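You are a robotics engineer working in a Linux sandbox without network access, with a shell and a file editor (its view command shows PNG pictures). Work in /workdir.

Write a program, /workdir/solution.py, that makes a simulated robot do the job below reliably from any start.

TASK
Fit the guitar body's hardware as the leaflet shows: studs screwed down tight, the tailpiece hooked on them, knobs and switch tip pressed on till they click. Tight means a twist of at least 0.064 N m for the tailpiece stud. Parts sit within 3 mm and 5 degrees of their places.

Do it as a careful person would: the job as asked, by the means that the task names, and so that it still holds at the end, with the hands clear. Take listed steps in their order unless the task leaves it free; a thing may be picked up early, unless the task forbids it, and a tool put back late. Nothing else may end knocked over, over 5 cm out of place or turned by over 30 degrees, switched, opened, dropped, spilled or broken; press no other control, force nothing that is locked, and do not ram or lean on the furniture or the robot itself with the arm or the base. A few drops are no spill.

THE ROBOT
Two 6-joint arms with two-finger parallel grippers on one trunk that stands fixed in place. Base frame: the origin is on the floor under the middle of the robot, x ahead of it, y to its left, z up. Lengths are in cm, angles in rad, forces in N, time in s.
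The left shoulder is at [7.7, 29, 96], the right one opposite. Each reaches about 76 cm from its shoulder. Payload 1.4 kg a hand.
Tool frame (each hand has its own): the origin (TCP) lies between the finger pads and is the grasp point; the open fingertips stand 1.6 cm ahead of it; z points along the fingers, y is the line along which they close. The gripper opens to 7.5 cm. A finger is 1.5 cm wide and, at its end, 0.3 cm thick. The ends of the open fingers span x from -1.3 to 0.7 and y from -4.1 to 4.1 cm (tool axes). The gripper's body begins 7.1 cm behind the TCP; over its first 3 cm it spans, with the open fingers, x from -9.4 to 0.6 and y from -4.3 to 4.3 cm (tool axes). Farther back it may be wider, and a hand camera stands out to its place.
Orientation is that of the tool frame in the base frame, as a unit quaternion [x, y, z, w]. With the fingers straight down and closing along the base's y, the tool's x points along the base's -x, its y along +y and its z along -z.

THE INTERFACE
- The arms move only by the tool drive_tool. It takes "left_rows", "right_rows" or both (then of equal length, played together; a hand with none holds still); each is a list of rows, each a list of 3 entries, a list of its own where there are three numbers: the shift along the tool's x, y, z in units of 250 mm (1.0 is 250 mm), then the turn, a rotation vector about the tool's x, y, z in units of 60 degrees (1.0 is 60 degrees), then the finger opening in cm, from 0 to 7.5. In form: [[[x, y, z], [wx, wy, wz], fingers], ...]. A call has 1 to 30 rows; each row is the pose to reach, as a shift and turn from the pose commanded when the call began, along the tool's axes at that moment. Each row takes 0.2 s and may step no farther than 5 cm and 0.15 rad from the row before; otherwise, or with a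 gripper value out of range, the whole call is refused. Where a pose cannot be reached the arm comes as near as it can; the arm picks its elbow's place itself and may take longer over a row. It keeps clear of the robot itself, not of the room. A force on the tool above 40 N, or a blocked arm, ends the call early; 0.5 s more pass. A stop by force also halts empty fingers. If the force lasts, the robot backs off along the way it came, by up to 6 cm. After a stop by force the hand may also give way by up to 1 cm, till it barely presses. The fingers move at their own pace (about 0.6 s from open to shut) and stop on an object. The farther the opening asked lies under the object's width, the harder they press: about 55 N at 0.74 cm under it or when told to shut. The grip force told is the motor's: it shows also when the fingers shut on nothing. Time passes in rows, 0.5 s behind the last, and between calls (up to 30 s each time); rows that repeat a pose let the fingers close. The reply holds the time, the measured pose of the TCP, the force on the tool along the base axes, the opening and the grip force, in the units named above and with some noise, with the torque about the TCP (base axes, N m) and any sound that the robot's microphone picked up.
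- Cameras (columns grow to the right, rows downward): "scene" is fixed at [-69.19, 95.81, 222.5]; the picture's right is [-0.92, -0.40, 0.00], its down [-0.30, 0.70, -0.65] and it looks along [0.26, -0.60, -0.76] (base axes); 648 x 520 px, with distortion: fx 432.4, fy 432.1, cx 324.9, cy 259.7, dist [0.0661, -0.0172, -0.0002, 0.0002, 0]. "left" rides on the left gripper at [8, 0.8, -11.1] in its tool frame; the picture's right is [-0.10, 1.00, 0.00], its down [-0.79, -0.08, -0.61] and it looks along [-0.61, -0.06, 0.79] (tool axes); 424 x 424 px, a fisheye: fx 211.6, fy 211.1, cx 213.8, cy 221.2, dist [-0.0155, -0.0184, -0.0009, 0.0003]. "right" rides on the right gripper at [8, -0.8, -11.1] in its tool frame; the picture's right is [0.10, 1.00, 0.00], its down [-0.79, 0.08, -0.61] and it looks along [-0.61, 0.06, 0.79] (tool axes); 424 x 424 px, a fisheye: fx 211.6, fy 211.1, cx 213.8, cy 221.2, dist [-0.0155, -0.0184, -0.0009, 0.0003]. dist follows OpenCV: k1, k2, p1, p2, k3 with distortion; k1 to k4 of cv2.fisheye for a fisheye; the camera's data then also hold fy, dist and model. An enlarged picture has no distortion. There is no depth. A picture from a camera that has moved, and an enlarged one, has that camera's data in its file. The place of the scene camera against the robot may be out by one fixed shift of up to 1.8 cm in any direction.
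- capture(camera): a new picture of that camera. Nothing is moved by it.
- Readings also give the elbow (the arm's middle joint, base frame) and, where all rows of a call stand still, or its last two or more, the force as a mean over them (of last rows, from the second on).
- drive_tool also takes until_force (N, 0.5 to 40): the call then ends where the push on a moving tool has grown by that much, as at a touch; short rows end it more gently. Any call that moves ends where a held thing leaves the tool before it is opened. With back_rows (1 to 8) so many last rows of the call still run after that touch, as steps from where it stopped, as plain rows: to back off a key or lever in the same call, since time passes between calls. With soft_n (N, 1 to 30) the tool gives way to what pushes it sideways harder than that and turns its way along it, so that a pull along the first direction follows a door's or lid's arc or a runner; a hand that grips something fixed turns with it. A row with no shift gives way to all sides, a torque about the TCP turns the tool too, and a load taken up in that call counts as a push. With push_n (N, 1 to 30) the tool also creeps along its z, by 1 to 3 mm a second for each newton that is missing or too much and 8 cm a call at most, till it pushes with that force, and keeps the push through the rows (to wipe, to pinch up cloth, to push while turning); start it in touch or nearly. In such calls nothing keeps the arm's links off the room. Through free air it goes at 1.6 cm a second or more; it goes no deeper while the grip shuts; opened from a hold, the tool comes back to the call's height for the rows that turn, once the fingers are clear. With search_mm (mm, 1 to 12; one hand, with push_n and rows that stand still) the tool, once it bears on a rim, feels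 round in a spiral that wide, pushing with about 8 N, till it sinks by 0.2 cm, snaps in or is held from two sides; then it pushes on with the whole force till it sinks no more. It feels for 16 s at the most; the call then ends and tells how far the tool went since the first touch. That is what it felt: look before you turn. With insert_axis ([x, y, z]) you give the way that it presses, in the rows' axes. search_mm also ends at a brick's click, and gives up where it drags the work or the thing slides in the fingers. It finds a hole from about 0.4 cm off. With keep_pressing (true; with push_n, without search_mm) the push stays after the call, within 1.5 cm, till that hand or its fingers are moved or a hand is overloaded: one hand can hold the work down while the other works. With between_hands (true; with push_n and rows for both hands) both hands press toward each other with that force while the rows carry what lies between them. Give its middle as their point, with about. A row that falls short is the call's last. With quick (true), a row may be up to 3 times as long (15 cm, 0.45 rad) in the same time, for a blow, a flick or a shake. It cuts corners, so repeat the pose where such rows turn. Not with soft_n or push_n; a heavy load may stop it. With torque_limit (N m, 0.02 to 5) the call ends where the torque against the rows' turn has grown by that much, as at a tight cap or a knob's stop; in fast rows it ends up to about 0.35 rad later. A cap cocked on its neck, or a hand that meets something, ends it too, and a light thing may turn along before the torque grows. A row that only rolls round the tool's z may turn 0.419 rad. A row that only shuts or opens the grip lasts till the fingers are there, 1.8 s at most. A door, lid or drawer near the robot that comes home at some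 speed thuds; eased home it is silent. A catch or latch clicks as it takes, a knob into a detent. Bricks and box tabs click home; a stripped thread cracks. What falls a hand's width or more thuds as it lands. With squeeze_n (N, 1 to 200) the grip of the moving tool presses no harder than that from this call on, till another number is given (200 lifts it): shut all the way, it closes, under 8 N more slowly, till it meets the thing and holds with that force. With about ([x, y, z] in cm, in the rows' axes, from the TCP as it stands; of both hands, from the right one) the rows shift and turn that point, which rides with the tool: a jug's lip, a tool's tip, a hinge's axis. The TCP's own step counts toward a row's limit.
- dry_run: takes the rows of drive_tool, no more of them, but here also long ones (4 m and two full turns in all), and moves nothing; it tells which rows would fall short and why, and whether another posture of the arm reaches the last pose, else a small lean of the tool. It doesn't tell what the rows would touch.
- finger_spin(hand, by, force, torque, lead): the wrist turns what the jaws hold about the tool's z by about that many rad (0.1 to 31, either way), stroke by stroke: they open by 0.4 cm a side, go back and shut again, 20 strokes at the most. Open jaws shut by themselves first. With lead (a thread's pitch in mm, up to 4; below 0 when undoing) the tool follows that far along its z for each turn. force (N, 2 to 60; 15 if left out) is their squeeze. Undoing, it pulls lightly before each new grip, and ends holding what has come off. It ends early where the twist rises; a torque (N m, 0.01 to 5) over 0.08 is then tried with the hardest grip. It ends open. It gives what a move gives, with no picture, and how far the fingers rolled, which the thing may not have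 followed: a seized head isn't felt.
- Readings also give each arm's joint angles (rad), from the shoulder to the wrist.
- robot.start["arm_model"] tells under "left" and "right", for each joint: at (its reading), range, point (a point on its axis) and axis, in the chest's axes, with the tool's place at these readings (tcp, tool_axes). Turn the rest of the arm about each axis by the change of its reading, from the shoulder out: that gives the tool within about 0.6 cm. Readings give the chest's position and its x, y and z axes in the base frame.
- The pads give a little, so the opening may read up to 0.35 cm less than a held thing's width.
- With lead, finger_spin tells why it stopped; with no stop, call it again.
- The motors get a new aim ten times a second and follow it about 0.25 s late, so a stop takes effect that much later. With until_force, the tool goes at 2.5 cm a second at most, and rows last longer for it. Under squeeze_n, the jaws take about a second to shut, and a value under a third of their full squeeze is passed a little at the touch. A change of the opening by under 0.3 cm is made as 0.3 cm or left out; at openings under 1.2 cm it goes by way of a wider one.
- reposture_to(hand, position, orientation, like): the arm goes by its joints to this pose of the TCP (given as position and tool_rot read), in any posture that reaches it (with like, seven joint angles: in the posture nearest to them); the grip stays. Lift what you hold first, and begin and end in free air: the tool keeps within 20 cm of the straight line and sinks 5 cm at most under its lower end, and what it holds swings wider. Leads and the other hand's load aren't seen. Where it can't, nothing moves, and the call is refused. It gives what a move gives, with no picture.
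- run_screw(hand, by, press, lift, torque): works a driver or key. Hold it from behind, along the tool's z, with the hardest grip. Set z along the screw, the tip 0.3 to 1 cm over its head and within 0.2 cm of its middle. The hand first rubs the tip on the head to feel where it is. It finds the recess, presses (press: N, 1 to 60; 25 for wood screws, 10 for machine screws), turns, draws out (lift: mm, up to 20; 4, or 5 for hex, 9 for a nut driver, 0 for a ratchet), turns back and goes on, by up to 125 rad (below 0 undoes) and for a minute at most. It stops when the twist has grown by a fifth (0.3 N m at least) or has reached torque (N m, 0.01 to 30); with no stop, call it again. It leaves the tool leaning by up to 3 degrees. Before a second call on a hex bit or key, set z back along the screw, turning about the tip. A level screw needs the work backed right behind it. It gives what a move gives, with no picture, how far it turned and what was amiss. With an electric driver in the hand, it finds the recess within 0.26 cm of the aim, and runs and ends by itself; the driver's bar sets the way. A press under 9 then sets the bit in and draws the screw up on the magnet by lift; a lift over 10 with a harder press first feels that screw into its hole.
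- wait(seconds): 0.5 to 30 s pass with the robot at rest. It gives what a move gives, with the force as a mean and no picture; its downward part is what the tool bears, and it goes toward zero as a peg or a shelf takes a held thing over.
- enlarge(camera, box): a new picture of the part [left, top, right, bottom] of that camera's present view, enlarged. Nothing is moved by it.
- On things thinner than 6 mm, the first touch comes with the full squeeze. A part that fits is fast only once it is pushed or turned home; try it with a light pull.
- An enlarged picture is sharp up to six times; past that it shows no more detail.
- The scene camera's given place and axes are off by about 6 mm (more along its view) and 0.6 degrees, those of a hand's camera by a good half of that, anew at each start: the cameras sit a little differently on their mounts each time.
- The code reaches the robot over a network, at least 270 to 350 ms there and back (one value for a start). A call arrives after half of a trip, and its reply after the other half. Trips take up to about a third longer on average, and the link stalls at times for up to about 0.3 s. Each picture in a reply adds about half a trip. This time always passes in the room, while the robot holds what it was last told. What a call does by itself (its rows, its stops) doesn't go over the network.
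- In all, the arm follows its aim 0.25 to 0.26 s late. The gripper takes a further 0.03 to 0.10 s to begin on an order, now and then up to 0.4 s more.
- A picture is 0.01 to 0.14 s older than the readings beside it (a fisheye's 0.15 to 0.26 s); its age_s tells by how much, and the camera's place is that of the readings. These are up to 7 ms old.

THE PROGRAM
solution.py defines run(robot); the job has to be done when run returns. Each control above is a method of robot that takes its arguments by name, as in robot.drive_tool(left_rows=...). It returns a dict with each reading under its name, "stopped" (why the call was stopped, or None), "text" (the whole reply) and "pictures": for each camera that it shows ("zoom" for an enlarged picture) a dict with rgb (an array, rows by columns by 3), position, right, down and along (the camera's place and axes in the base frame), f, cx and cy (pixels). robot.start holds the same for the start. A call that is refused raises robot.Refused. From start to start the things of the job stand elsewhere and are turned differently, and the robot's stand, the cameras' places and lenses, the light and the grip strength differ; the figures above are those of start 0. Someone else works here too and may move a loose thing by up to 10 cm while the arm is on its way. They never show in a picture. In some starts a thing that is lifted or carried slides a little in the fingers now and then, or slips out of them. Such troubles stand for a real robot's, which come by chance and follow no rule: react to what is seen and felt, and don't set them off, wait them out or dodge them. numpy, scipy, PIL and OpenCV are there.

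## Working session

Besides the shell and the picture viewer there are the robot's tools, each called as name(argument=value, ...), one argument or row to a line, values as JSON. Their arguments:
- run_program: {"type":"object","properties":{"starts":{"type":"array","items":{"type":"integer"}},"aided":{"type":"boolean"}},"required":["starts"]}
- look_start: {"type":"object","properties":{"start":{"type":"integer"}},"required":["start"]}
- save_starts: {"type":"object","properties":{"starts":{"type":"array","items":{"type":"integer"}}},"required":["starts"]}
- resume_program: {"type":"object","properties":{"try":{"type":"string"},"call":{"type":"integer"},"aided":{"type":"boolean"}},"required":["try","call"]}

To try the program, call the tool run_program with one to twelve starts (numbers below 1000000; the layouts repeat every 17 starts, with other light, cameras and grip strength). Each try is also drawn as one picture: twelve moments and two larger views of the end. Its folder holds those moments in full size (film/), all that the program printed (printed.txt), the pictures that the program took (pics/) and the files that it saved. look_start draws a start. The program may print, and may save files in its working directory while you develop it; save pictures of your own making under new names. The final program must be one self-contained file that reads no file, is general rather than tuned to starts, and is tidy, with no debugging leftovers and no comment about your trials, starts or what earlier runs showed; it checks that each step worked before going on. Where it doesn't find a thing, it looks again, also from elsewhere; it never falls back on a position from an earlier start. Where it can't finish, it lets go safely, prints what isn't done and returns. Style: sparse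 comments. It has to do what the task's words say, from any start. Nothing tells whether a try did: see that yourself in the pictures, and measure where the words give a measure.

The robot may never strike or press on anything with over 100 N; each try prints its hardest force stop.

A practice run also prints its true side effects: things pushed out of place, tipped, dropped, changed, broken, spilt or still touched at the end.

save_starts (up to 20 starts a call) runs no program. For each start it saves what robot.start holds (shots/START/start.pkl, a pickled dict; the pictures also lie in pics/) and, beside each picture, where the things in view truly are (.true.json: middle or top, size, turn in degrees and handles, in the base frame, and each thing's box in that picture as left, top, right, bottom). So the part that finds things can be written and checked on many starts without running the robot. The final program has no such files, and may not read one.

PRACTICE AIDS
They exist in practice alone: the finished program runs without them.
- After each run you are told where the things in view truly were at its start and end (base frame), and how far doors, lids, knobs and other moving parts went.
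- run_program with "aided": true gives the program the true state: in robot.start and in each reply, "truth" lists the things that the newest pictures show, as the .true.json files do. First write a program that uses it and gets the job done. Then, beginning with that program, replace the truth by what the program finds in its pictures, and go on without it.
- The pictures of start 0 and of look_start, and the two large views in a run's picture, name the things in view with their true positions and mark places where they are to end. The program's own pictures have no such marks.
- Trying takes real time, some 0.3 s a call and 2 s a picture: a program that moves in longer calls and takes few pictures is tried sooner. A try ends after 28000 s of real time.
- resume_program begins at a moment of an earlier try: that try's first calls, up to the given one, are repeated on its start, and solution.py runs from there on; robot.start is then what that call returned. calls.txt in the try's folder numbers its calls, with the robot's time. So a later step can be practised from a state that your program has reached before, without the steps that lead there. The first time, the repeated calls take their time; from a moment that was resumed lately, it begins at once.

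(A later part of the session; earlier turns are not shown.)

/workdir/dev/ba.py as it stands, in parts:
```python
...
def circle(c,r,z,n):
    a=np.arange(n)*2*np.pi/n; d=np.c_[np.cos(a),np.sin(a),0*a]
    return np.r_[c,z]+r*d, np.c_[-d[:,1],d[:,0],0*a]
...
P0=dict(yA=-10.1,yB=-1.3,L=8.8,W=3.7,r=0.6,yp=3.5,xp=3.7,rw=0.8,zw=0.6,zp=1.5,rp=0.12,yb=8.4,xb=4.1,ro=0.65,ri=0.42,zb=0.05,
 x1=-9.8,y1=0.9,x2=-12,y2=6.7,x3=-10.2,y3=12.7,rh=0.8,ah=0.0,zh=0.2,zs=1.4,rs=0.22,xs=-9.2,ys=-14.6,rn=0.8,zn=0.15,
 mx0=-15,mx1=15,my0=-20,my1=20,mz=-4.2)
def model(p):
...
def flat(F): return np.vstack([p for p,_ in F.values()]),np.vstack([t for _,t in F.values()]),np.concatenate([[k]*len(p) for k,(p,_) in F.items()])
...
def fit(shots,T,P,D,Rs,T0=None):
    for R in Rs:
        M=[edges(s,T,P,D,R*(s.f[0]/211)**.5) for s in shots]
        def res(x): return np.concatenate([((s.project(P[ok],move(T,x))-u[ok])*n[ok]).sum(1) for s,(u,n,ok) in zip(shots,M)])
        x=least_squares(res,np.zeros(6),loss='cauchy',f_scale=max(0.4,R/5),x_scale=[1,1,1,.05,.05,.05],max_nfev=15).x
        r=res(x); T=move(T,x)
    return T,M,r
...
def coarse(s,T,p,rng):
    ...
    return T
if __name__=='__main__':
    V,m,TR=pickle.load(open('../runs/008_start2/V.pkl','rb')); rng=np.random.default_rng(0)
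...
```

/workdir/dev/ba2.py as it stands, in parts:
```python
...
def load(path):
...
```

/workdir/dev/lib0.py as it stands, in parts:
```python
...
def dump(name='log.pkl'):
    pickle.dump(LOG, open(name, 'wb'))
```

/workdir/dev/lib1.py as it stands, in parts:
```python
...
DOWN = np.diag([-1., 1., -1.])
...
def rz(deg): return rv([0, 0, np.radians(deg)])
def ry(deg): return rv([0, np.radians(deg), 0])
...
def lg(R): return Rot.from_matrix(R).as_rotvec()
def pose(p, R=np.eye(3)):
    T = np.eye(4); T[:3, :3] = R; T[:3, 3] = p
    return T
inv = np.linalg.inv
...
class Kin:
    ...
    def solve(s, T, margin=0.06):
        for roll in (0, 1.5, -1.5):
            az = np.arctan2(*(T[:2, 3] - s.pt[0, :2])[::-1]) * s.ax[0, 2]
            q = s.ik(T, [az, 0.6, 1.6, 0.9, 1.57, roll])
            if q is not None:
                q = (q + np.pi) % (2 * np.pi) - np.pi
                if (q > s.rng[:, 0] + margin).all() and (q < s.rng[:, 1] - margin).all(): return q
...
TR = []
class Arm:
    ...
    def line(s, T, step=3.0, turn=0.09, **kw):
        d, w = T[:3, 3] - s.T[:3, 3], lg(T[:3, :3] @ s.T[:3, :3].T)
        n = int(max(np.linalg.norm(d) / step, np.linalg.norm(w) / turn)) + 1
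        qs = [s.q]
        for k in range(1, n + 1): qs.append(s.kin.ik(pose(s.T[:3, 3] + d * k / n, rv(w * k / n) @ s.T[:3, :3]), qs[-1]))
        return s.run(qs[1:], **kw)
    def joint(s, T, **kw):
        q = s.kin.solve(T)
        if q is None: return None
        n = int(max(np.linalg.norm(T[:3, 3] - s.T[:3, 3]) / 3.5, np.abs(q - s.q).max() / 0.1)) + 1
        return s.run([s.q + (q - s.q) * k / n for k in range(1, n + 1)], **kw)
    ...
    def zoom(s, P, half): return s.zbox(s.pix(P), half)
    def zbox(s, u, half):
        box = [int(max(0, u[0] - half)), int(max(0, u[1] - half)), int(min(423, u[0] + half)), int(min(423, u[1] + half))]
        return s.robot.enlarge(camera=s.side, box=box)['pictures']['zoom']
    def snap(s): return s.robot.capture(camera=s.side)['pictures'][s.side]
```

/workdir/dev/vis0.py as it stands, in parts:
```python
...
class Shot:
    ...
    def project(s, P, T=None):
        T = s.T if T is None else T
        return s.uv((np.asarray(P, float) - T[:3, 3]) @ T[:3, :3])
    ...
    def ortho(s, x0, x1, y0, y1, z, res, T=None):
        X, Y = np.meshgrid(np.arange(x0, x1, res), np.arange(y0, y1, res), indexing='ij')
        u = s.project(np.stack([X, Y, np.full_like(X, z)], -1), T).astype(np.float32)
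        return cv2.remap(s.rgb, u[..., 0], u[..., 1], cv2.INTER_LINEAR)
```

```bash
cd /workdir; cat > dev/e5.py <<'E'
def run(robot):
    L, R = Arm(robot, 'left'), Arm(robot, 'right')
    B=np.array([t['centre'] for t in robot.start['truth'] if t['name']=='guitar body'][0]); B[2]=78.4
    V=[]
    def rec(A,z,tag): V.append(dict(tag=tag,side=A.side,q=A.q,qc=A.qc,T=A.T,pic=z,B=B,mount=A.mount,qL=L.q,qcL=L.qc,w=A.w,wL=L.w))
    R.joint(pose([30,-35,98],DOWN))
    L.joint(pose(B+[0,8,8],DOWN),hold=3)
    for w in (7.5,5,2.5,1.3,0):
        L.grip=w; L.run([L.q],hold=6); rec(L,L.snap(),'own'); rec(L,L.zbox((214,215),70 if w>3 else 25),'own')
    L.grip=2.5; L.run([L.q],hold=4)
    T=pose(B+[0,-6,9],rz(88)@ry(-45)@DOWN); print(R.kin.solve(T))
    R.joint(T,hold=4); rec(R,R.snap(),'side'); rec(R,R.zoom(L.T[:3,3]+[0,0,5],70),'side'); rec(R,R.zoom(L.T[:3,3],25),'side')
    L.joint(pose(B+[0,10,8],rz(-90)@DOWN),hold=4); rec(L,L.snap(),'own');rec(R,R.snap(),'side'); rec(R,R.zoom(L.T[:3,3]+[0,0,5],70),'side'); rec(R,R.zoom(L.T[:3,3],25),'side')
    L.joint(pose([30,40,98],DOWN))
    R.grip=7.5
    for P,yaw in (([-3.7,4.2,.7],60),([-9.45,1.85,.7],60),([-4.1,8.8,0],60),([-9.1,-13.1,.7],40),([0,-9.2,0],0)):
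        for tilt,dy in ((-35,0),(-10,-30)):
            Rm=rz(yaw+dy)@ry(tilt)@DOWN; T=pose(B+P+[0,0,4]-rz(yaw+dy)@[2,0,0],Rm)
            if R.joint(pose(T[:3,3]+[0,0,2],Rm)) is None: continue
            R.line(T,hold=5); rec(R,R.snap(),'det'); rec(R,R.zoom(B+P,30),'det')
    pickle.dump((V,robot.start['arm_model'],TR),open('V.pkl','wb'))
E
cat dev/lib1.py dev/e5.py > solution.py
```

```text
(no output)
```

run_program(
  starts=[2],
  aided=true,
)

```text
start 2: the program ran to its end; ended at 95 s after 68 calls; force stops 0; side effects: none; picture: runs/009_start2/film.png
truly, at the start (base frame, cm): soapbar pickup middle [44.7, -28.7, 75.1], turned -94.0 degrees; soapbar pickup middle [48.0, -35.2, 75.1], turned -94.0 degrees; tailpiece middle [46.5, 24.1, 77.0], turned -90.0 degrees; bridge middle [46.5, 29.5, 76.9], turned -90.0 degrees; tailpiece stud middle [22.8, 22.2, 74.6], turned 99.0 degrees; control knob middle [21.6, -37.1, 74.8], turned -108.0 degrees; control knob middle [21.5, -28.2, 74.8], turned 9.0 degrees; control knob middle [37.3, -45.7, 74.8], turned 35.0 degrees; knob board middle [31.5, -31.5, 74.8], turned -90.0 degrees; guitar body middle [39.5, -2.0, 77.3], turned -90.0 degrees; parts board middle [40.0, 27.0, 75.1], turned -90.0 degrees
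truly, at the end (base frame, cm): soapbar pickup middle [44.7, -28.7, 75.1], turned -94.0 degrees; soapbar pickup middle [48.0, -35.2, 75.1], turned -94.0 degrees; tailpiece middle [46.5, 24.1, 77.0], turned -90.0 degrees; tailpiece stud middle [22.8, 22.2, 74.6], turned 99.0 degrees; control knob middle [21.6, -37.1, 74.8], turned -108.0 degrees; control knob middle [21.5, -28.2, 74.8], turned 9.0 degrees; control knob middle [37.3, -45.7, 74.8], turned 35.0 degrees; guitar body middle [39.5, -2.0, 77.3], turned -90.0 degrees; knob board middle [31.5, -31.5, 74.8], turned -90.0 degrees; purple power lead middle [28.7, 52.5, 74.3]; parts board middle [40.0, 27.0, 75.1], turned -90.0 degrees; leaflet middle [71.6, -6.6, 87.3], turned -92.0 degrees; orange patch plug middle [38.6, 63.5, 74.7], turned -90.0 degrees
[ 0.382  0.336  1.961  0.459  0.868 -1.011]
```

```bash
cd /workdir; python3 - <<'E'
import pickle,cv2,numpy as np
V,m,TR=pickle.load(open('runs/009_start2/V.pkl','rb'))
ims=[]
for i in (1,5,9,10,11,12,15,16):
    im=V[i]['pic']['rgb'][:,:,::-1].copy(); cv2.putText(im,str(i),(3,14),0,0.5,(0,255,255),1); ims.append(im)
cv2.imwrite('dev/m.png',np.vstack([np.hstack(ims[i:i+4]) for i in range(0,8,4)]))
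E
```

```text
(no output)
```

View /workdir/dev/m.png

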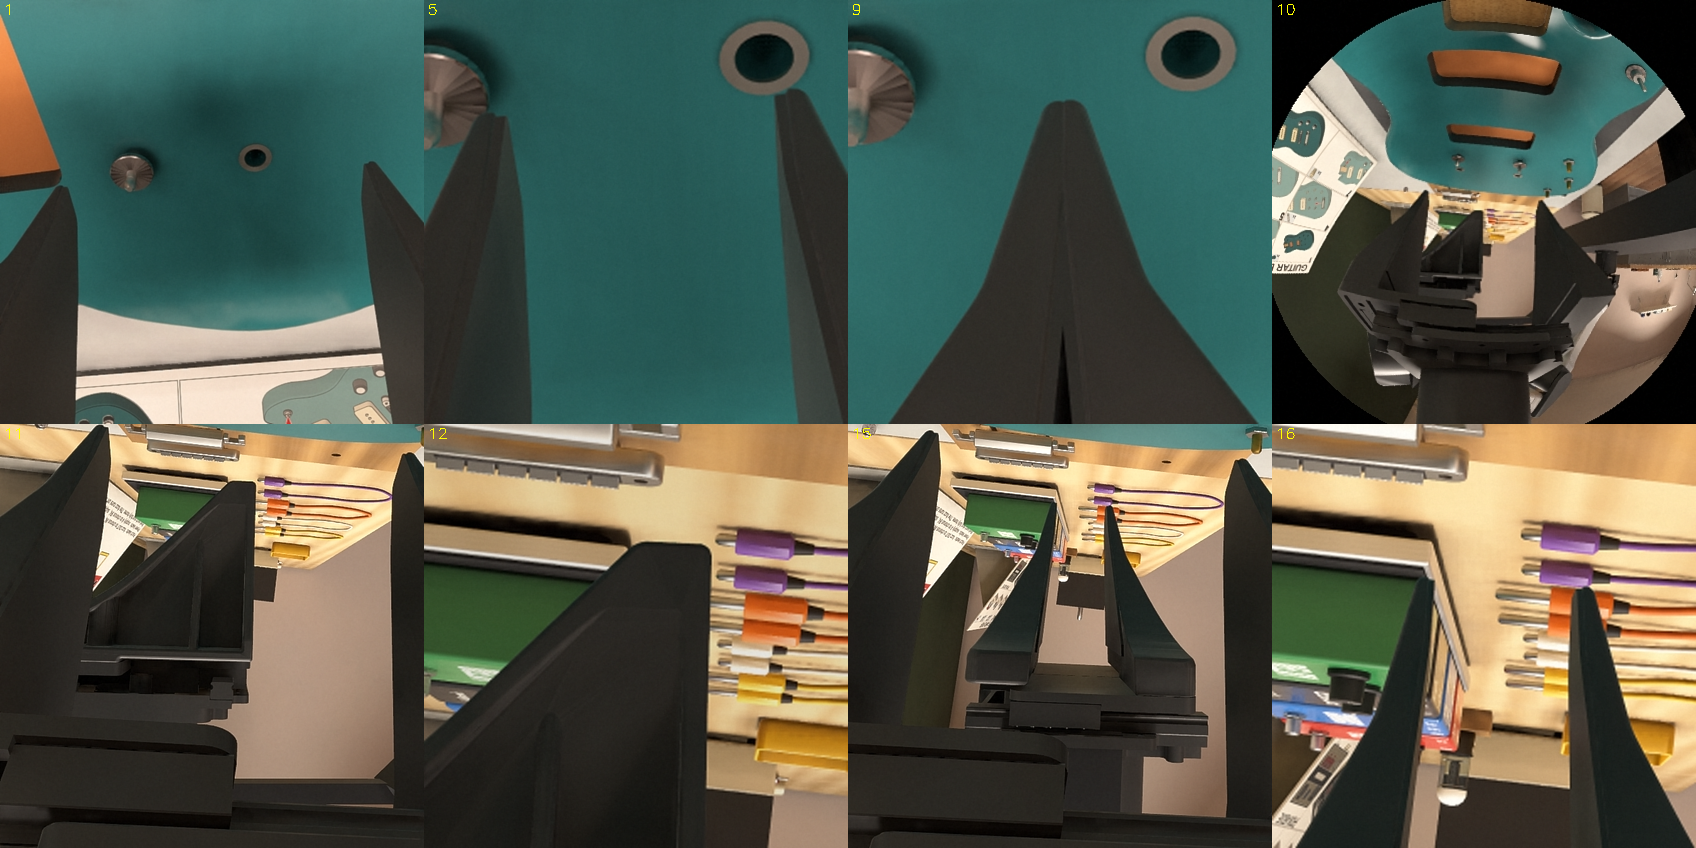

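```bash
cd /workdir/dev; cat > ol.py <<'E'
from ba2 import *
from scipy.interpolate import CubicSpline
V,m,p=pickle.load(open('ba4_2.pkl','rb')); V+=pickle.load(open('ba4_15.pkl','rb'))[0]
V=[v for v in V if v['n']>200]
st=np.array([v['shots'][0].ortho(-18,18,-22,22,-0.25,0.05,v['Tc']) for v in V])
t=(st[...,1].astype(np.float32)-st[...,0])/(st[...,1].astype(np.float32)+st[...,0]+20); valid=st.max(-1)>70
fr=((t>0.08)&valid).sum(0)/np.maximum(valid.sum(0),1)
med=np.zeros(st.shape[1:],np.uint8)
for i in range(0,720,60):
    a=st[:,i:i+60].astype(np.float32); a[~valid[:,i:i+60]]=np.nan; med[i:i+60]=np.nanmedian(a,0)
im=med[:,:,::-1].copy()
for k in range(0,880,40): cv2.line(im,(k,0),(k,720),(0,255,255) if k==440 else (90,90,0),1); cv2.line(im,(0,k),(880,k),(0,255,255) if k==360 else (90,90,0),1)
cv2.imwrite('m.png',np.hstack([im,cv2.cvtColor((fr*255).astype(np.uint8),cv2.COLOR_GRAY2BGR)])); np.save('fr.npy',fr)
E
python3 ol.py
```

```text
(no output)
```

View /workdir/dev/m.png

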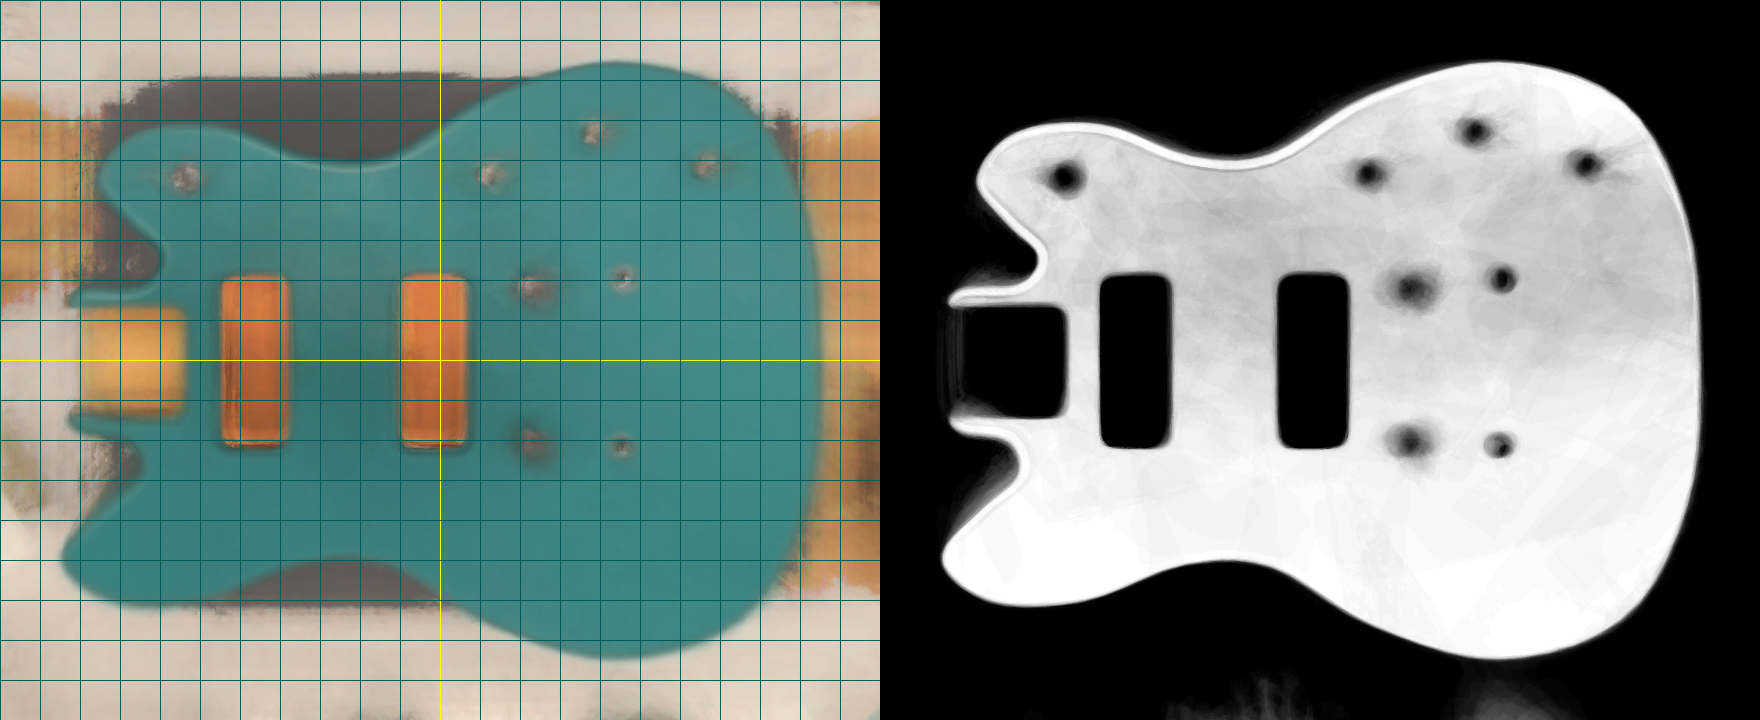

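```bash
cd /workdir/dev; cat > det.py <<'E'
from ba2 import *
import ba
_,_,p=pickle.load(open('ba4_15.pkl','rb')); p.update(ri=.37,xs=-9.15,ys=-12.7,rn=.75,zn=.2); ba.P0.update(p)
V,m,TR=pickle.load(open('../runs/009_start2/V.pkl','rb'))
P,D,names=flat(model(p)); rng=np.random.default_rng(0); k=names!='n'
W=[v for v in V if v['tag']=='det']; ims=[]; out=[]
tg=[(-3.71,4.21),(-9.44,1.85),(-4.11,8.82),(p['xs'],p['ys']),(0,-9.2)]
E=None
for i in range(0,len(W),2):
    s,z=Shot(W[i]['pic']),Shot(W[i+1]['pic']); s.c-=.5; B=W[i]['B']
    best=None
    for tr in range(3):
        T=coarse(s,(pose(-B)@s.T) if E is None or tr==2 else E@pose(-B)@s.T,p,rng); T,M,r=fit([s],T,P[k],D[k],[6,4,3,2,2,1.5])
        if best is None or (abs(r)<.6).sum()>best[0]: best=((abs(r)<.6).sum(),T)
    T=best[1]; E=T@inv(pose(-B)@s.T); print(i,best[0],E[:3,3],np.degrees(lg(E[:3,:3]))); out.append((s,z,T))
pickle.dump(out,open('det.pkl','wb'))
E
python3 det.py
cat > side.py <<'E'
from vis0 import *
def side(z,T,c,half=1.6,z0=-.8,z1=2.6,res=.008,u=None):
    c=np.r_[c,0][:3]
    if u is None: d=c-T[:3,3]; u=np.array([-d[1],d[0],0]); u=-u/np.linalg.norm(u)
    S,Z=np.meshgrid(np.arange(-half,half,res),np.arange(z1,z0,-res)); U=z.project(c+S[...,None]*u+Z[...,None]*[0,0,1],T).astype(np.float32)
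    im=cv2.remap(z.rgb[:,:,::-1].copy(),U[...,0],U[...,1],cv2.INTER_CUBIC); im=(255*(im/255)**.7).astype(np.uint8)
    for t in np.arange(-10,10,.2):
        col=(0,255,255) if abs(t-round(t))<.01 else (255,200,0); y=int(round((z1-t)/res)); x=int(round((t+half)/res))
        for a in range(0,im.shape[1],8): 
            if 0<=y<im.shape[0]: im[y,a]=col
        for a in range(0,im.shape[0],8): 
            if 0<=x<im.shape[1]: im[a,x]=col
    d=T[:3,3]-c; cv2.putText(im,'el %.0f d %.1f'%(np.degrees(np.arctan2(d[2],np.hypot(*d[:2]))),np.linalg.norm(d)),(3,14),0,.5,(0,255,255),1)
    return im
if __name__=='__main__':
    out=pickle.load(open('det.pkl','rb'))
    tg=[(-3.71,4.21),(-9.44,1.85),(-4.11,8.82),(-9.15,-12.7)]
    ims=[side(z,T,tg[i//2]) for i,(s,z,T) in enumerate(out[:8])]
    cv2.imwrite('m.png',np.vstack([np.hstack(ims[i::2]) for i in range(2)]))
E
python3 side.py
```

```text
0 115 [-0.104  1.134  0.584] [ 0.734 -3.292 -2.984]
2 152 [0.417 0.955 0.094] [-0.236 -4.449 -2.577]
4 128 [0.211 0.643 0.945] [ 0.885 -3.167 -3.436]
6 129 [0.389 1.012 0.526] [ 0.071 -4.541 -2.063]
8 94 [-0.508  1.224  0.516] [ 0.658 -3.095 -3.235]
10 127 [ 0.135  1.06  -0.016] [ 0.11  -4.496 -2.291]
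12 158 [1.299 0.301 1.164] [ 0.254 -3.184 -2.996]
14 119 [1.487 0.215 0.47 ] [-0.884 -4.305 -2.286]
16 112 [1.264 0.699 1.   ] [ 0.792 -4.174 -2.977]
18 124 [ 1.189  0.417 -0.173] [-1.224 -4.462 -1.936]
```

View /workdir/dev/m.png

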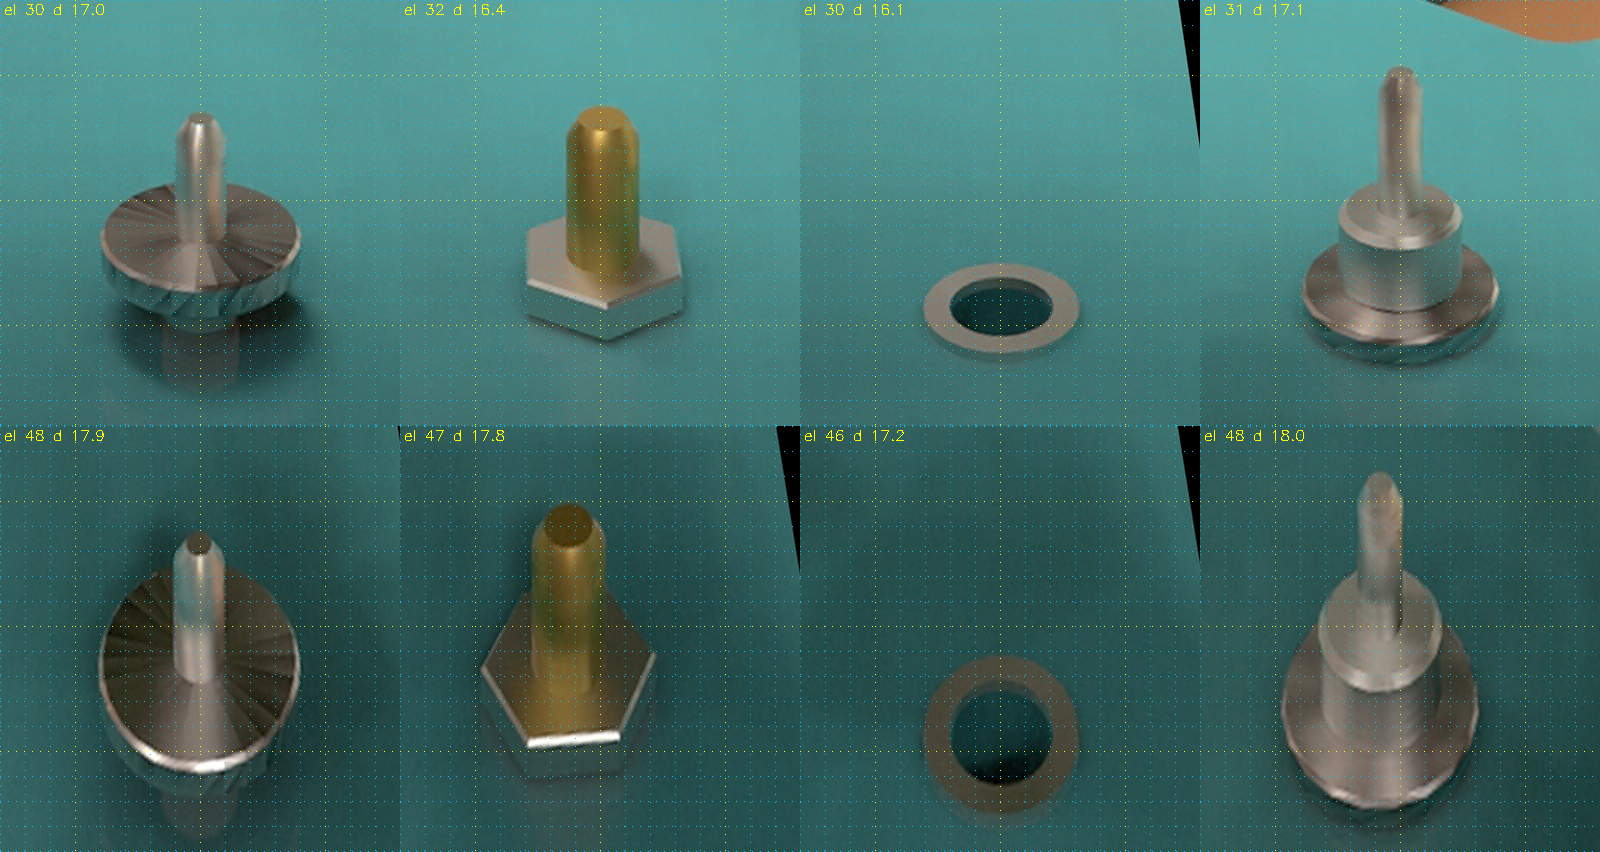

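```bash
mkdir -p /workdir/src; cd /workdir/src; cat > a_geom.py <<'E'
"""Fits the hardware of a guitar body with two soft arms and their hand cameras.

Everything is planned in the body's frame (cm): z is up and zero on the body's top face,
y runs from the neck to the tail.
"""
import cv2
import numpy as np
from scipy.interpolate import CubicSpline
from scipy.spatial.transform import Rotation

inv, norm = np.linalg.inv, np.linalg.norm
X, Y, Z = np.eye(3)
DOWN = np.diag([-1.0, 1.0, -1.0])


class Trouble(Exception):
    """A step went wrong and may be tried again."""


# ---------------------------------------------------------------- geometry

def rot(v):
    return cv2.Rodrigues(np.asarray(v, float))[0]


def turn(axis, degrees):
    return rot(np.radians(degrees) * axis)


def log(R):
    return Rotation.from_matrix(R).as_rotvec()


def unit(v):
    v = np.asarray(v, float)
    return v / np.maximum(norm(v, axis=-1, keepdims=True), 1e-12)


def pose(p=(0, 0, 0), R=np.eye(3)):
    T = np.eye(4)
    T[:3, :3], T[:3, 3] = R, p
    return T


def apply(T, P):
    return np.asarray(P, float) @ T[:3, :3].T + T[:3, 3]


def moved(T, x, pivot=None):
    """T shifted by x[:3] and turned by x[3:] about the pivot, both in outer axes."""
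    c = T[:3, 3] if pivot is None else pivot
    R = rot(x[3:])
    return pose(c + R @ (T[:3, 3] - c) + x[:3], R @ T[:3, :3])


def gap(A, B):
    """The shift and turn that take pose A to pose B."""
    return np.r_[B[:3, 3] - A[:3, 3], log(B[:3, :3] @ A[:3, :3].T)]


def swing(a, b):
    """The smallest rotation that takes direction a to direction b."""
    c = np.cross(a, b)
    if norm(c) < 1e-9:
        return np.eye(3) if np.dot(a, b) > 0 else rot(np.pi * unit(np.cross(a, [1, 2, 3])))
    return rot(unit(c) * np.arctan2(norm(c), np.dot(a, b)))


def angle(a, b):
    return np.degrees(np.arccos(np.clip(unit(a) @ unit(b), -1, 1)))


def heading(v):
    return np.degrees(np.arctan2(v[1], v[0]))


def level(degrees):
    return turn(Z, degrees) @ X


E
cat > b_shape.py <<'E'
# ---------------------------------------------------------------- shapes
# edges(eye) gives the visible edge samples of a shape as an array of (point, tangent, outward).

def ring(r, z, n):
    a = (np.arange(n) + 0.5) * 2 * np.pi / n
    out = np.c_[np.cos(a), np.sin(a), 0 * a]
    return np.stack([r * out + z * Z, np.cross(Z, out), out], 1)


def stroke(a, b, out, step):
    a, b = np.asarray(a, float), np.asarray(b, float)
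    n = max(1, round(norm(b - a) / step))
    points = a + (b - a) * ((np.arange(n) + 0.5) / n)[:, None]
    return np.stack([points, np.tile(unit(b - a), (n, 1)), np.tile(out, (n, 1))], 1)


def loop(corners, z, step):
    """Samples along a polygon that runs anticlockwise."""
    c = np.c_[corners, np.full(len(corners), z)]
    return np.vstack([stroke(a, b, unit(np.cross(b - a, Z)), step) for a, b in zip(c, np.roll(c, -1, 0))])


def rounded(length, width, r, n=4):
    a = np.concatenate([(k + np.linspace(0, 1, n + 1 if r else 1)) * np.pi / 2 for k in range(4)])
    centres = np.repeat([[1, 1], [-1, 1], [-1, -1], [1, -1]], len(a) // 4, 0) * [length / 2 - r, width / 2 - r]
    points = centres + r * np.c_[np.cos(a), np.sin(a)]
    return points[norm(points - np.roll(points, 1, 0), axis=1) > 1e-6]


class Solid:
    def unhidden(self, samples, eye):
        steps = np.geomspace(0.03, self.span, 24)[:, None]
        points = samples[:, None, 0] + unit(eye - samples[:, 0])[:, None] * steps
        return samples[~self.inside(points).any(1)]

    def edges(self, eye):
        return self.unhidden(self.all_edges(eye), eye)


class Lathe(Solid):
    """A solid of revolution about z; the profile is a list of (radius, z) with rising z."""

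    def __init__(self, profile, rims, step=0.12):
        self.r, self.z = np.array(profile, float).T
        self.step = step
        self.rims = np.vstack([ring(r, z, max(8, round(2 * np.pi * r / step))) for r, z in rims])
        self.rims[:, 2] += np.sign(self.rims[:, :1, 2] - self.z.mean()) * Z
        self.span = np.hypot(2 * self.r.max(), np.ptp(self.z))
        self.points = np.vstack([ring(r, z, 16)[:, 0] for r, z in profile])

    def inside(self, P):
        return (norm(P[..., :2], axis=-1) < np.interp(P[..., 2], self.z, self.r, 0, 0) - 0.005)

    def all_edges(self, eye):
        found = [self.rims]
        for r0, z0, r1, z1 in zip(self.r, self.z, self.r[1:], self.z[1:]):
            if z1 - z0 > 0.08:
                cos = (r0 + (r1 - r0) / (z1 - z0) * (eye[2] - z0)) / (norm(eye[:2]) + 1e-9)
                for side in (-1, 1) if abs(cos) < 0.95 else ():
                    out = level(heading(eye) + side * np.degrees(np.arccos(cos)))
                    found.append(stroke(r0 * out + z0 * Z, r1 * out + z1 * Z, out, self.step))
        return np.vstack(found)


class Prism(Solid):
    """A convex polygon drawn up from z0 to z1."""

    def __init__(self, corners, z0, z1, step=0.3, foot=True):
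        corners = np.asarray(corners, float)
        self.z0, self.z1 = z0, z1
        self.rims = np.vstack([loop(corners, z, step) + [[0, 0, 0], [0, 0, 0], [0, 0, up]]
                               for z, up in ((z1, 1), (z0, -1))[:1 + foot]])
        self.corners, self.step = corners, step
        self.normals = unit((np.roll(corners, -1, 0) - corners) @ [[0, -1], [1, 0]])
        self.limits = (self.normals * corners).sum(1)
        self.points = np.vstack([np.c_[corners, np.full(len(corners), z)] for z in (z0, z1)])
        self.span = norm(np.ptp(self.points, axis=0))

    def inside(self, P):
        within = (P[..., :2] @ self.normals.T < self.limits - 0.005).all(-1)
        return within & (P[..., 2] > self.z0 + 0.005) & (P[..., 2] < self.z1 - 0.005)

    def all_edges(self, eye):
        front = self.normals @ eye[:2] > self.limits
        sides = [stroke(np.r_[self.corners[i], self.z0], np.r_[self.corners[i], self.z1],
                        np.r_[self.normals[i] + self.normals[i - 1], 0], self.step)
                 for i in np.flatnonzero(front != np.roll(front, 1))]
        return np.vstack([self.rims] + sides)


class Group(Solid):
    def __init__(self, *solids, marks=np.zeros((0, 3, 3))):
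        self.solids, self.marks = solids, marks
        self.points = np.vstack([s.points for s in solids])
        self.span = norm(np.ptp(self.points, axis=0))

    def inside(self, P):
        return np.any([s.inside(P) for s in self.solids], 0)

    def all_edges(self, eye):
        return np.vstack([s.all_edges(eye) for s in self.solids] + [self.marks])


def shifted(samples, at):
    return samples + [np.r_[at, 0][:3], [0, 0, 0], [0, 0, 0]]


E
cat > c_body.py <<'E'
# ---------------------------------------------------------------- the guitar body

TABLE, MAT = -4.4, -4.2
CAVITIES = np.array([[0, -9.22], [0, -0.40]])
POSTS = np.array([[-3.71, 4.21], [3.71, 4.21]])
BUSHINGS = np.array([[4.11, 8.82], [-4.11, 8.82]])
POTS = np.array([[-9.44, 1.85], [-11.22, 7.41], [-9.62, 12.82]])
SWITCH = np.array([-9.12, -12.70])
OUTLINE = np.array([
#OUTLINE#
])

POST = Lathe([(0.8, 0.45), (0.8, 0.72), (0.2, 0.72), (0.2, 1.52), (0.1, 1.68)], [(0.8, 0.72)], 0.25)
BUSHING = Lathe([(0.625, 0), (0.625, 0.12)], [(0.625, 0.12), (0.42, 0.12)], 0.2)
POT = Group(Prism(ring(0.72, 0, 6)[:, 0, :2] @ turn(Z, 30)[:2, :2], 0, 0.3, 0.3, foot=False),
            Lathe([(0.3, 0.3), (0.3, 1.52), (0.2, 1.65)], [(0.2, 1.65)], 0.25))
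LEVER = Lathe([(0.8, 0), (0.8, 0.2), (0.5, 0.2), (0.5, 0.8), (0.175, 0.8), (0.175, 1.75), (0.1, 1.9)],
              [(0.8, 0.18), (0.48, 0.8)], 0.25)


class Body:
    def __init__(self):
        curve = CubicSpline(np.arange(len(OUTLINE)), np.c_[OUTLINE, np.zeros(len(OUTLINE))])
        t = np.arange(0, len(OUTLINE) - 1, 0.25)
        self.rim, self.along = curve(t), unit(curve(t, 1))
        self.out = np.cross(self.along, Z)
        self.fittings = [(at, shape) for places, shape in
                         ((POSTS, POST), (BUSHINGS, BUSHING), (POTS, POT), ([SWITCH], LEVER)) for at in places]
        self.cavities = [shifted(loop(rounded(8.71, 3.6, 0.72, 2), 0, 0.5), at) * [[1], [1], [-1]] for at in CAVITIES]
        self.mat = loop(rounded(32, 40, 0), MAT, 1.2)
        self.plan = np.zeros((400, 480), np.uint8)
        cv2.fillPoly(self.plan, [np.round(self.rim[:, 1::-1] * 10 + [240, 200]).astype(np.int32)], 1)

    def covers(self, P):
        i = np.clip(np.round(P[..., :2] * 10 + [200, 240]).astype(int), 0, [399, 479])
        return self.plan[i[..., 0], i[..., 1]] > 0

    def outline(self, eye, radius=0.45):
        """The skyline of the rounded top edge, where the wall faces away from the eye."""
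        view = self.rim - radius * (self.out + Z) - eye
        away = (view * self.out).sum(1)
        normal = unit(self.out * -view[:, 2:] + Z * away[:, None])
        samples = np.stack([view + eye + radius * normal, self.along, normal], 1)
        return samples[(away > 0.5) & ~self.covers(self.rim + unit(view * [1, 1, 0]) * 1.5)]

    def edges(self, eye):
        toward = eye - self.mat[:, 0]
        rise = np.linspace(0.3, -MAT + 0.6, 6)[:, None, None] / toward[:, 2:]
        mat = self.mat[~self.covers(self.mat[:, 0] + toward * rise).any(0)]
        fittings = [shifted(shape.edges(eye - np.r_[at, 0]), at) for at, shape in self.fittings]
        return np.vstack([self.outline(eye), mat] + self.cavities + fittings)


E
cat > d_shot.py <<'E'
# ---------------------------------------------------------------- pictures

def sample(image, u):
    u = np.asarray(u, np.float32)
    flat = u.reshape(-1, 2)
    flat = np.pad(flat, ((0, -len(flat) % 256 or 256), (0, 0))).reshape(-1, 256, 2)
    values = cv2.remap(image, flat, None, cv2.INTER_LINEAR, borderMode=cv2.BORDER_REPLICATE)
    return values.reshape((-1,) + image.shape[2:])[:u.size // 2].reshape(u.shape[:-1] + image.shape[2:])


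class Shot:
    """A picture and the pose T of the camera that took it."""

    def __init__(self, picture, T):
        self.T = T
        self.k = np.array(picture['dist']) if picture.get('model') == 'fisheye' else None
        self.f = np.array([picture['f'], picture.get('fy', picture['f'])])
        self.c = np.array([picture['cx'], picture['cy']]) - (0 if self.k is None else 0.5)
        self.rgb = cv2.GaussianBlur(picture['rgb'].astype(np.float32), (0, 0), 0.8)
        self.size = np.array(self.rgb.shape[1::-1])
        self.seen = np.zeros(self.rgb.shape[:2], np.float32)
        self.seen[3:-3, 3:-3] = 1
        if self.k is not None:
            self.seen *= norm(self.pixels() - self.c, axis=-1) < 0.93 * self.f[0]

    @property
    def eye(self):
        return self.T[:3, 3]

    def pixels(self):
        return np.stack(np.meshgrid(np.arange(self.size[0]), np.arange(self.size[1])), -1)

    def project(self, P):
        C = (np.asarray(P, float) - self.eye) @ self.T[:3, :3]
        if self.k is None:
            return C[..., :2] / np.maximum(C[..., 2:], 0.05) * self.f + self.c
        r = norm(C[..., :2], axis=-1, keepdims=True) + 1e-9
        t = np.minimum(np.arctan2(r, C[..., 2:]), 1.6)
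        return C[..., :2] / r * t * np.polyval(np.r_[self.k[::-1], 1], t * t) * self.f + self.c

    def ray(self, u):
        x = (np.asarray(u, float) - self.c) / self.f
        r = t = norm(x, axis=-1, keepdims=True) + 1e-9
        if self.k is None:
            t = np.arctan(r)
        else:
            for _ in range(6):
                t = np.minimum(r / np.polyval(np.r_[self.k[::-1], 1], t * t), 1.6)
        return np.concatenate([x / r * np.sin(t), np.cos(t)], -1) @ self.T[:3, :3].T

    def on_level(self, u, z):
        d = self.ray(u)
        return self.eye + d * (z - self.eye[2]) / np.minimum(d[..., 2:], -0.02)

    def scale(self, P):
        """Pixels per cm at a point."""
        across = unit(np.cross(P - self.eye, self.T[:3, 1]))
        return norm(self.project(P + 0.01 * across) - self.project(P), axis=-1) * 100

    def shows(self, P):
        return sample(self.seen, self.project(P)) > 0.99

    def block(self, points, margin=2):
        """Marks the convex hull of some points as hidden."""
        points = np.asarray(points, float)
        if self.k is not None:
            step = np.linspace(0, 1, 5)[:, None, None, None]
            few = points[::1 + len(points) // 24]
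            points = np.vstack([points, (few * step + few[:, None] * (1 - step)).reshape(-1, 3)])
        points = points[(points - self.eye) @ self.T[:3, 2] > 0.5]
        if len(points) > 2:
            hull = cv2.convexHull(np.round(np.clip(self.project(points), -9000, 9000)).astype(np.int32))
            cv2.fillConvexPoly(self.seen, hull, 0)
            cv2.polylines(self.seen, [hull], True, 0, 2 * int(margin) + 1)

    def teal(self):
        r, g = self.rgb[..., 0], self.rgb[..., 1]
        return 250 * np.clip((g - r) / (g + r + 25), -0.02, 0.2)


def match(samples, shot, reach, channel=None):
    """Seeks an edge across each sample. With a channel, it must fall toward the outside."""
    P = samples[:, 0]
    u = shot.project(P)
    along = unit(shot.project(P + 0.01 * samples[:, 1]) - u)
    n = along[:, ::-1] * [1, -1]
    n *= np.where((n * (shot.project(P + 0.01 * samples[:, 2]) - u)).sum(1) < 0, -1, 1)[:, None]
    offset = np.arange(-np.ceil(reach) - 1.5, np.ceil(reach) + 1.6, 0.5)
    line = u[:, None] + n[:, None] * offset[:, None]
    image = shot.rgb if channel is None else channel
    profile = sum(sample(image, line + k * along[:, None]) for k in (-1.2, 0, 1.2)) / 3
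    rise = profile[:, 2:] - profile[:, :-2]
    if channel is None:
        strength = 100 * norm(rise, axis=2) / (40 + profile[:, 1:-1].mean(2))
    else:
        strength = -rise
    a, b, c, offset = strength[:, :-2], strength[:, 1:-1], strength[:, 2:], offset[2:-2]
    clear = sample(shot.seen, line[:, 2:-2]) > 0.99
    peak = (b >= a) & (b > c) & (b > 3.5) & clear
    score = peak * np.sqrt(np.clip(b, 0, 25)) * np.exp(-0.5 * (offset / (0.7 * reach)) ** 2)
    i, k = np.arange(len(u)), score.argmax(1)
    a, b, c = a[i, k], b[i, k], c[i, k]
    shift = offset[k] + np.clip(0.25 * (a - c) / np.minimum(a - 2 * b + c, -1e-6), -0.25, 0.25)
    return u + n * shift[:, None], n, (score[i, k] > 0) * np.minimum(b / 10, 1), clear[:, len(offset) // 2]


class Fit:
    """Moves a shape's pose T until its edges lie on those of the pictures.

    The prior is a covariance (or six deviations) of the shift and of the turn about the pivot.
    """

    def __init__(self, shape, T, shots, prior, reaches, pivot=None, channel=None):
        pivot = T[:3, 3] if pivot is None else pivot
        prior = np.asarray(prior, float)
        stiff = inv(np.diag(prior ** 2) if prior.ndim == 1 else prior)
        channels = [channel(shot) if channel else None for shot in shots]
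        x, self.T, self.info = np.zeros(6), T, np.zeros((6, 6))
        for reach in reaches:
            found, self.count = [], 0
            for shot, image in zip(shots, channels):
                local = shape.edges(apply(inv(self.T), shot.eye))
                samples = local @ self.T[:3, :3].T + [self.T[:3, 3], [0, 0, 0], [0, 0, 0]]
                keep = shot.shows(samples[:, 0])
                if keep.sum() > 2:
                    px = np.clip(reach * np.median(shot.scale(samples[keep, 0])), 1.5, 45)
                    u, n, weight, clear = match(samples[keep], shot, px, image)
                    found.append((shot, local[keep, 0], u, n, weight, max(px / 3, 0.6)))
                    self.count += clear.sum()
            self.hits = 0
            for _ in range(4):
                self.info, pull, self.hits = np.zeros((6, 6)), np.zeros(6), 0
                for shot, local, u, n, weight, sigma in found:
                    P = apply(self.T, local)
                    here = shot.project(P)
                    r = ((here - u) * n).sum(1)
                    G = ((shot.project(P + 0.01 * np.eye(3)[:, None]) - here) * n).sum(2).T * 100
                    J = np.c_[G, np.cross(P - pivot - x[:3], G)]
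                    w = weight / (1 + (r / (1.5 * sigma)) ** 2) ** 2
                    self.hits += w.sum()
                    self.info += J.T * w @ J / sigma ** 2
                    pull += J.T @ (w * r) / sigma ** 2
                x = x - np.linalg.solve(self.info + stiff, pull + stiff @ x)
                self.T = moved(T, x, pivot)
        self.x, self.stiff = x, stiff
        self.support = self.hits / max(self.count, 12)


E
cd ../dev; cat > mkol.py <<'E'
import numpy as np,cv2
from scipy.ndimage import gaussian_filter1d
fr=np.load('fr.npy'); m=(fr>.5).astype(np.uint8)
c=max(cv2.findContours(m,cv2.RETR_EXTERNAL,cv2.CHAIN_APPROX_NONE)[0],key=len)[:,0].astype(float)
P=np.c_[c[:,1]*.05-18,c[:,0]*.05-22]
if np.sum(P[:,0]*np.roll(P[:,1],-1)-P[:,1]*np.roll(P[:,0],-1))<0: P=P[::-1]
a=np.linalg.norm(P-[3.55,-17.8],axis=1).argmin(); P=np.roll(P,-a,0); b=np.linalg.norm(P-[-3.55,-17.8],axis=1).argmin(); P=gaussian_filter1d(P[:b],4,axis=0,mode='nearest')
d=np.gradient(gaussian_filter1d(P,12,axis=0,mode='nearest'),axis=0); ds=np.linalg.norm(d,axis=1); k=np.abs(np.gradient(np.unwrap(np.arctan2(d[:,1],d[:,0]))))
s=np.cumsum(ds/5.5+gaussian_filter1d(k,25)/.75); n=48; t=np.linspace(s[0],s[-1],n)
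O=np.c_[np.interp(t,s,P[:,0]),np.interp(t,s,P[:,1])]; np.save('outline.npy',O); print(O.round(1).tolist())
E
python3 mkol.py; cat > build.py <<'E'
import sys,glob,numpy as np
def text(extra=()):
    s=''.join(open(f).read() for f in sorted(glob.glob('/workdir/src/[a-z]_*.py')))
    if '#OUTLINE#' in s:
        O=np.load('/workdir/dev/outline.npy')
        s=s.replace('#OUTLINE#','\n'.join('    '+' '.join('(%.2f, %.2f),'%tuple(p) for p in O[i:i+6]) for i in range(0,len(O),6)))
    return s+''.join(open(f).read() for f in extra)
if __name__=='__main__':
    open('/workdir/solution.py','w').write(text(sys.argv[1:]))
E
cat > S.py <<'E'
import build,pickle,sys
exec(compile(build.text(),'sol','exec'))
np.set_printoptions(precision=3,suppress=True,linewidth=170)
def draw(shot,items,sc=2,col=(255,0,255)):
    im=cv2.resize(shot.rgb[:,:,::-1].astype(np.uint8),None,fx=sc,fy=sc,interpolation=cv2.INTER_CUBIC)
    m=cv2.resize(shot.seen,None,fx=sc,fy=sc)<.5; im[m]=im[m]*.7+[50,0,0]
    for shape,T in items:
        P=apply(T,shape.edges(apply(inv(T),shot.eye))[:,0])
        for u in shot.project(P):
            if np.abs(u).max()<3000: cv2.circle(im,tuple(np.round(((u+.5)*sc-.5)*16).astype(int)),12,col,-1,cv2.LINE_AA,4)
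    return im
def mont(ims,cols,out='/workdir/dev/m.png',labels=None):
    ims=[i.copy() for i in ims]
    for k,i in enumerate(ims): cv2.putText(i,str(labels[k] if labels else k),(3,14),0,.45,(0,255,255),1)
    h=max(i.shape[0] for i in ims); w=max(i.shape[1] for i in ims)
    ims=[np.pad(i,((0,h-i.shape[0]),(0,w-i.shape[1]),(0,0))) for i in ims]
    while len(ims)%cols: ims.append(np.zeros_like(ims[0]))
    cv2.imwrite(out,np.vstack([np.hstack(ims[i:i+cols]) for i in range(0,len(ims),cols)]))
E
cat > ba5.py <<'E'
import vis0,pickle
old=[]
for f in ('ba4_2.pkl','ba4_15.pkl'):
    for v in pickle.load(open(f,'rb'))[0]:
        if v['n']>140: old.append(([v['f'],v['z']],v['Tc']))
V,m,TR=pickle.load(open('../runs/009_start2/V.pkl','rb')); W=[v for v in V if v['tag']=='det']
for i,(s,z,T) in enumerate(pickle.load(open('det.pkl','rb'))): old.append(([W[2*i]['pic'],W[2*i+1]['pic']],T))
import S; from S import *
from scipy.sparse import lil_matrix
views=[[Shot(p,T) for p in ps] for ps,T in old]
def relocate(body):
    o=[]
    for ss in views:
        F=Fit(body,np.eye(4),ss,[.3,.3,.3,.02,.02,.02],[.25,.15,.08,.05],pivot=ss[0].eye)
        for s in ss: s.T=inv(F.T)@s.T
        o.append(F.support)
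    print('support',np.mean(o),np.min(o))
class One:
    def __init__(s,f): s.edges=f
radius=.45
for it in range(4):
    body=Body(); relocate(body); allshots=[s for ss in views for s in ss]
    for at,shape in body.fittings:
        F=Fit(shape,pose(np.r_[at,0]),allshots,[.1,.1,.1,1e-5,1e-5,.05 if shape is POT else 1e-5],[.15,.08,.05])
        at[:]=F.T[:2,3]
        if it==3: print(F.T[:3,3],F.x[5],F.support)
    for at,c in zip(CAVITIES,body.cavities):
        F=Fit(One(lambda e:c),pose(),allshots,[.1,.1,.1,1e-5,1e-5,1e-5],[.08,.05])
        if it==3: print('cav',F.x)
    if it==3: print('mat',Fit(One(lambda e:(lambda E:E[E[:,0,2]<-4])(body.edges(e))),pose(),allshots,[.1,.1,.1,.01,.01,.01],[.15,.08]).x)
    n=len(OUTLINE); basis=CubicSpline(np.arange(n),np.eye(n))(np.arange(0,n-1,.25)); A=[];b=[];w=[]
    for s in allshots:
        E=body.outline(s.eye,radius); E=E[s.shows(E[:,0])]
        if len(E)<3: continue
        idx=norm(E[:,None,1]-body.along,axis=2).argmin(1); u,nn,wt,_=match(E,s,np.clip(.2*np.median(s.scale(E[:,0])),2,20)); h=s.project(E[:,0])
        g=((s.project(E[:,0]+.01*body.out[idx])-h)*nn).sum(1)*100; gr=((s.project(E[:,0]+.01*(E[:,2]-body.out[idx]-Z))-h)*nn).sum(1)*100
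        A.append(np.c_[basis[idx]*g[:,None],gr]); b.append(((u-h)*nn).sum(1)); w.append(wt)
    A,b,w=np.vstack(A),np.concatenate(b),np.concatenate(w); x=np.zeros(n+1)
    for k in range(6):
        ww=w/(1+((A@x-b)/.7)**2)**2; x=np.linalg.solve(A.T*ww@A+np.eye(n+1)*300,A.T@(ww*b))
    print('outline',np.abs(x[:n]).max(),'radius',radius+x[-1],np.median(abs(A@x-b)[w>0])); radius+=x[-1]; Body.outline.__defaults__=(radius,)
    OUTLINE+=x[:n,None]*np.vstack([body.out[::4],body.out[-1:]])[:,:2]
np.save('outline.npy',OUTLINE); print(OUTLINE.min(0),OUTLINE.max(0))
pickle.dump([(ps,ss[0].T) for (ps,_),ss in zip(old,views)],open('views.pkl','wb'))
mont([draw(views[i][k],[(body,pose())]) for i,k in ((3,0),(20,0),(-8,1),(-3,1))],2)
E
time python3 ba5.py
```

```text
[[3.7, -17.7], [3.9, -16.1], [4.6, -15.3], [5.7, -15.2], [6.5, -16.1], [8.1, -17.8], [9.4, -18.8], [10.6, -18.6], [11.6, -17.5], [12.2, -15.8], [12.2, -13.1], [11.4, -10.0], [10.2, -6.8], [10.0, -4.1], [10.7, -1.6], [12.6, 1.4], [14.1, 4.8], [14.9, 8.0], [14.7, 11.0], [13.8, 13.7], [12.2, 15.9], [9.7, 17.4], [6.5, 18.5], [2.8, 19.0], [-1.4, 18.9], [-5.4, 18.6], [-8.8, 17.7], [-11.5, 16.3], [-13.4, 14.4], [-14.5, 11.9], [-14.9, 8.9], [-14.4, 5.8], [-13.2, 2.3], [-11.3, -0.8], [-10.1, -3.3], [-10.1, -5.7], [-11.0, -8.7], [-11.9, -11.6], [-11.7, -14.0], [-11.1, -15.8], [-9.9, -16.9], [-8.7, -17.1], [-7.4, -16.2], [-6.2, -14.9], [-5.2, -14.1], [-4.2, -14.5], [-3.7, -15.6], [-3.7, -17.7]]
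support 0.5871864959593978 0.30763275511077115
outline 0.12623194627999637 radius 0.45192595986524303 0.24937710857199863
support 0.6082482393521532 0.33761957941686443
outline 0.03236874659907237 radius 0.45026759445769343 0.23805497092359798
support 0.6118311598516489 0.4704009425160019
outline 0.01474184135435132 radius 0.4479393783040626 0.23240818000500763
support 0.6122522179362818 0.4707405528853209
[-3.712  4.216 -0.012] 7.762746366585619e-12 0.654255839348796
[ 3.718  4.216 -0.029] -3.41072136130643e-12 0.6364232625994845
[4.116 8.827 0.004] 1.650612089622129e-11 0.43226972167422495
[-4.11   8.83   0.007] 2.9409327576271844e-11 0.4657203881751909
[-9.398  1.856  0.048] 0.12446129601814061 0.26197080792894234
[-11.237   7.423  -0.015] 0.0023250990597632093 0.5618954027588249
[-9.631 12.835 -0.029] -0.015432626273198793 0.5110807580323523
[ -9.022 -12.539   0.021] 7.098838994931508e-12 0.5814678360756691
cav [-0.001 -0.005  0.006  0.    -0.    -0.   ]
cav [ 0.001  0.001  0.005 -0.    -0.    -0.   ]
mat [ 0.003  0.001 -0.041 -0.     0.     0.   ]
outline 0.00786357744244504 radius 0.44506833401237567 0.2306168270086438
[-14.991 -18.873] [14.93  18.995]
real	0m46.200s
user	0m43.325s
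sys	0m1.424s
```

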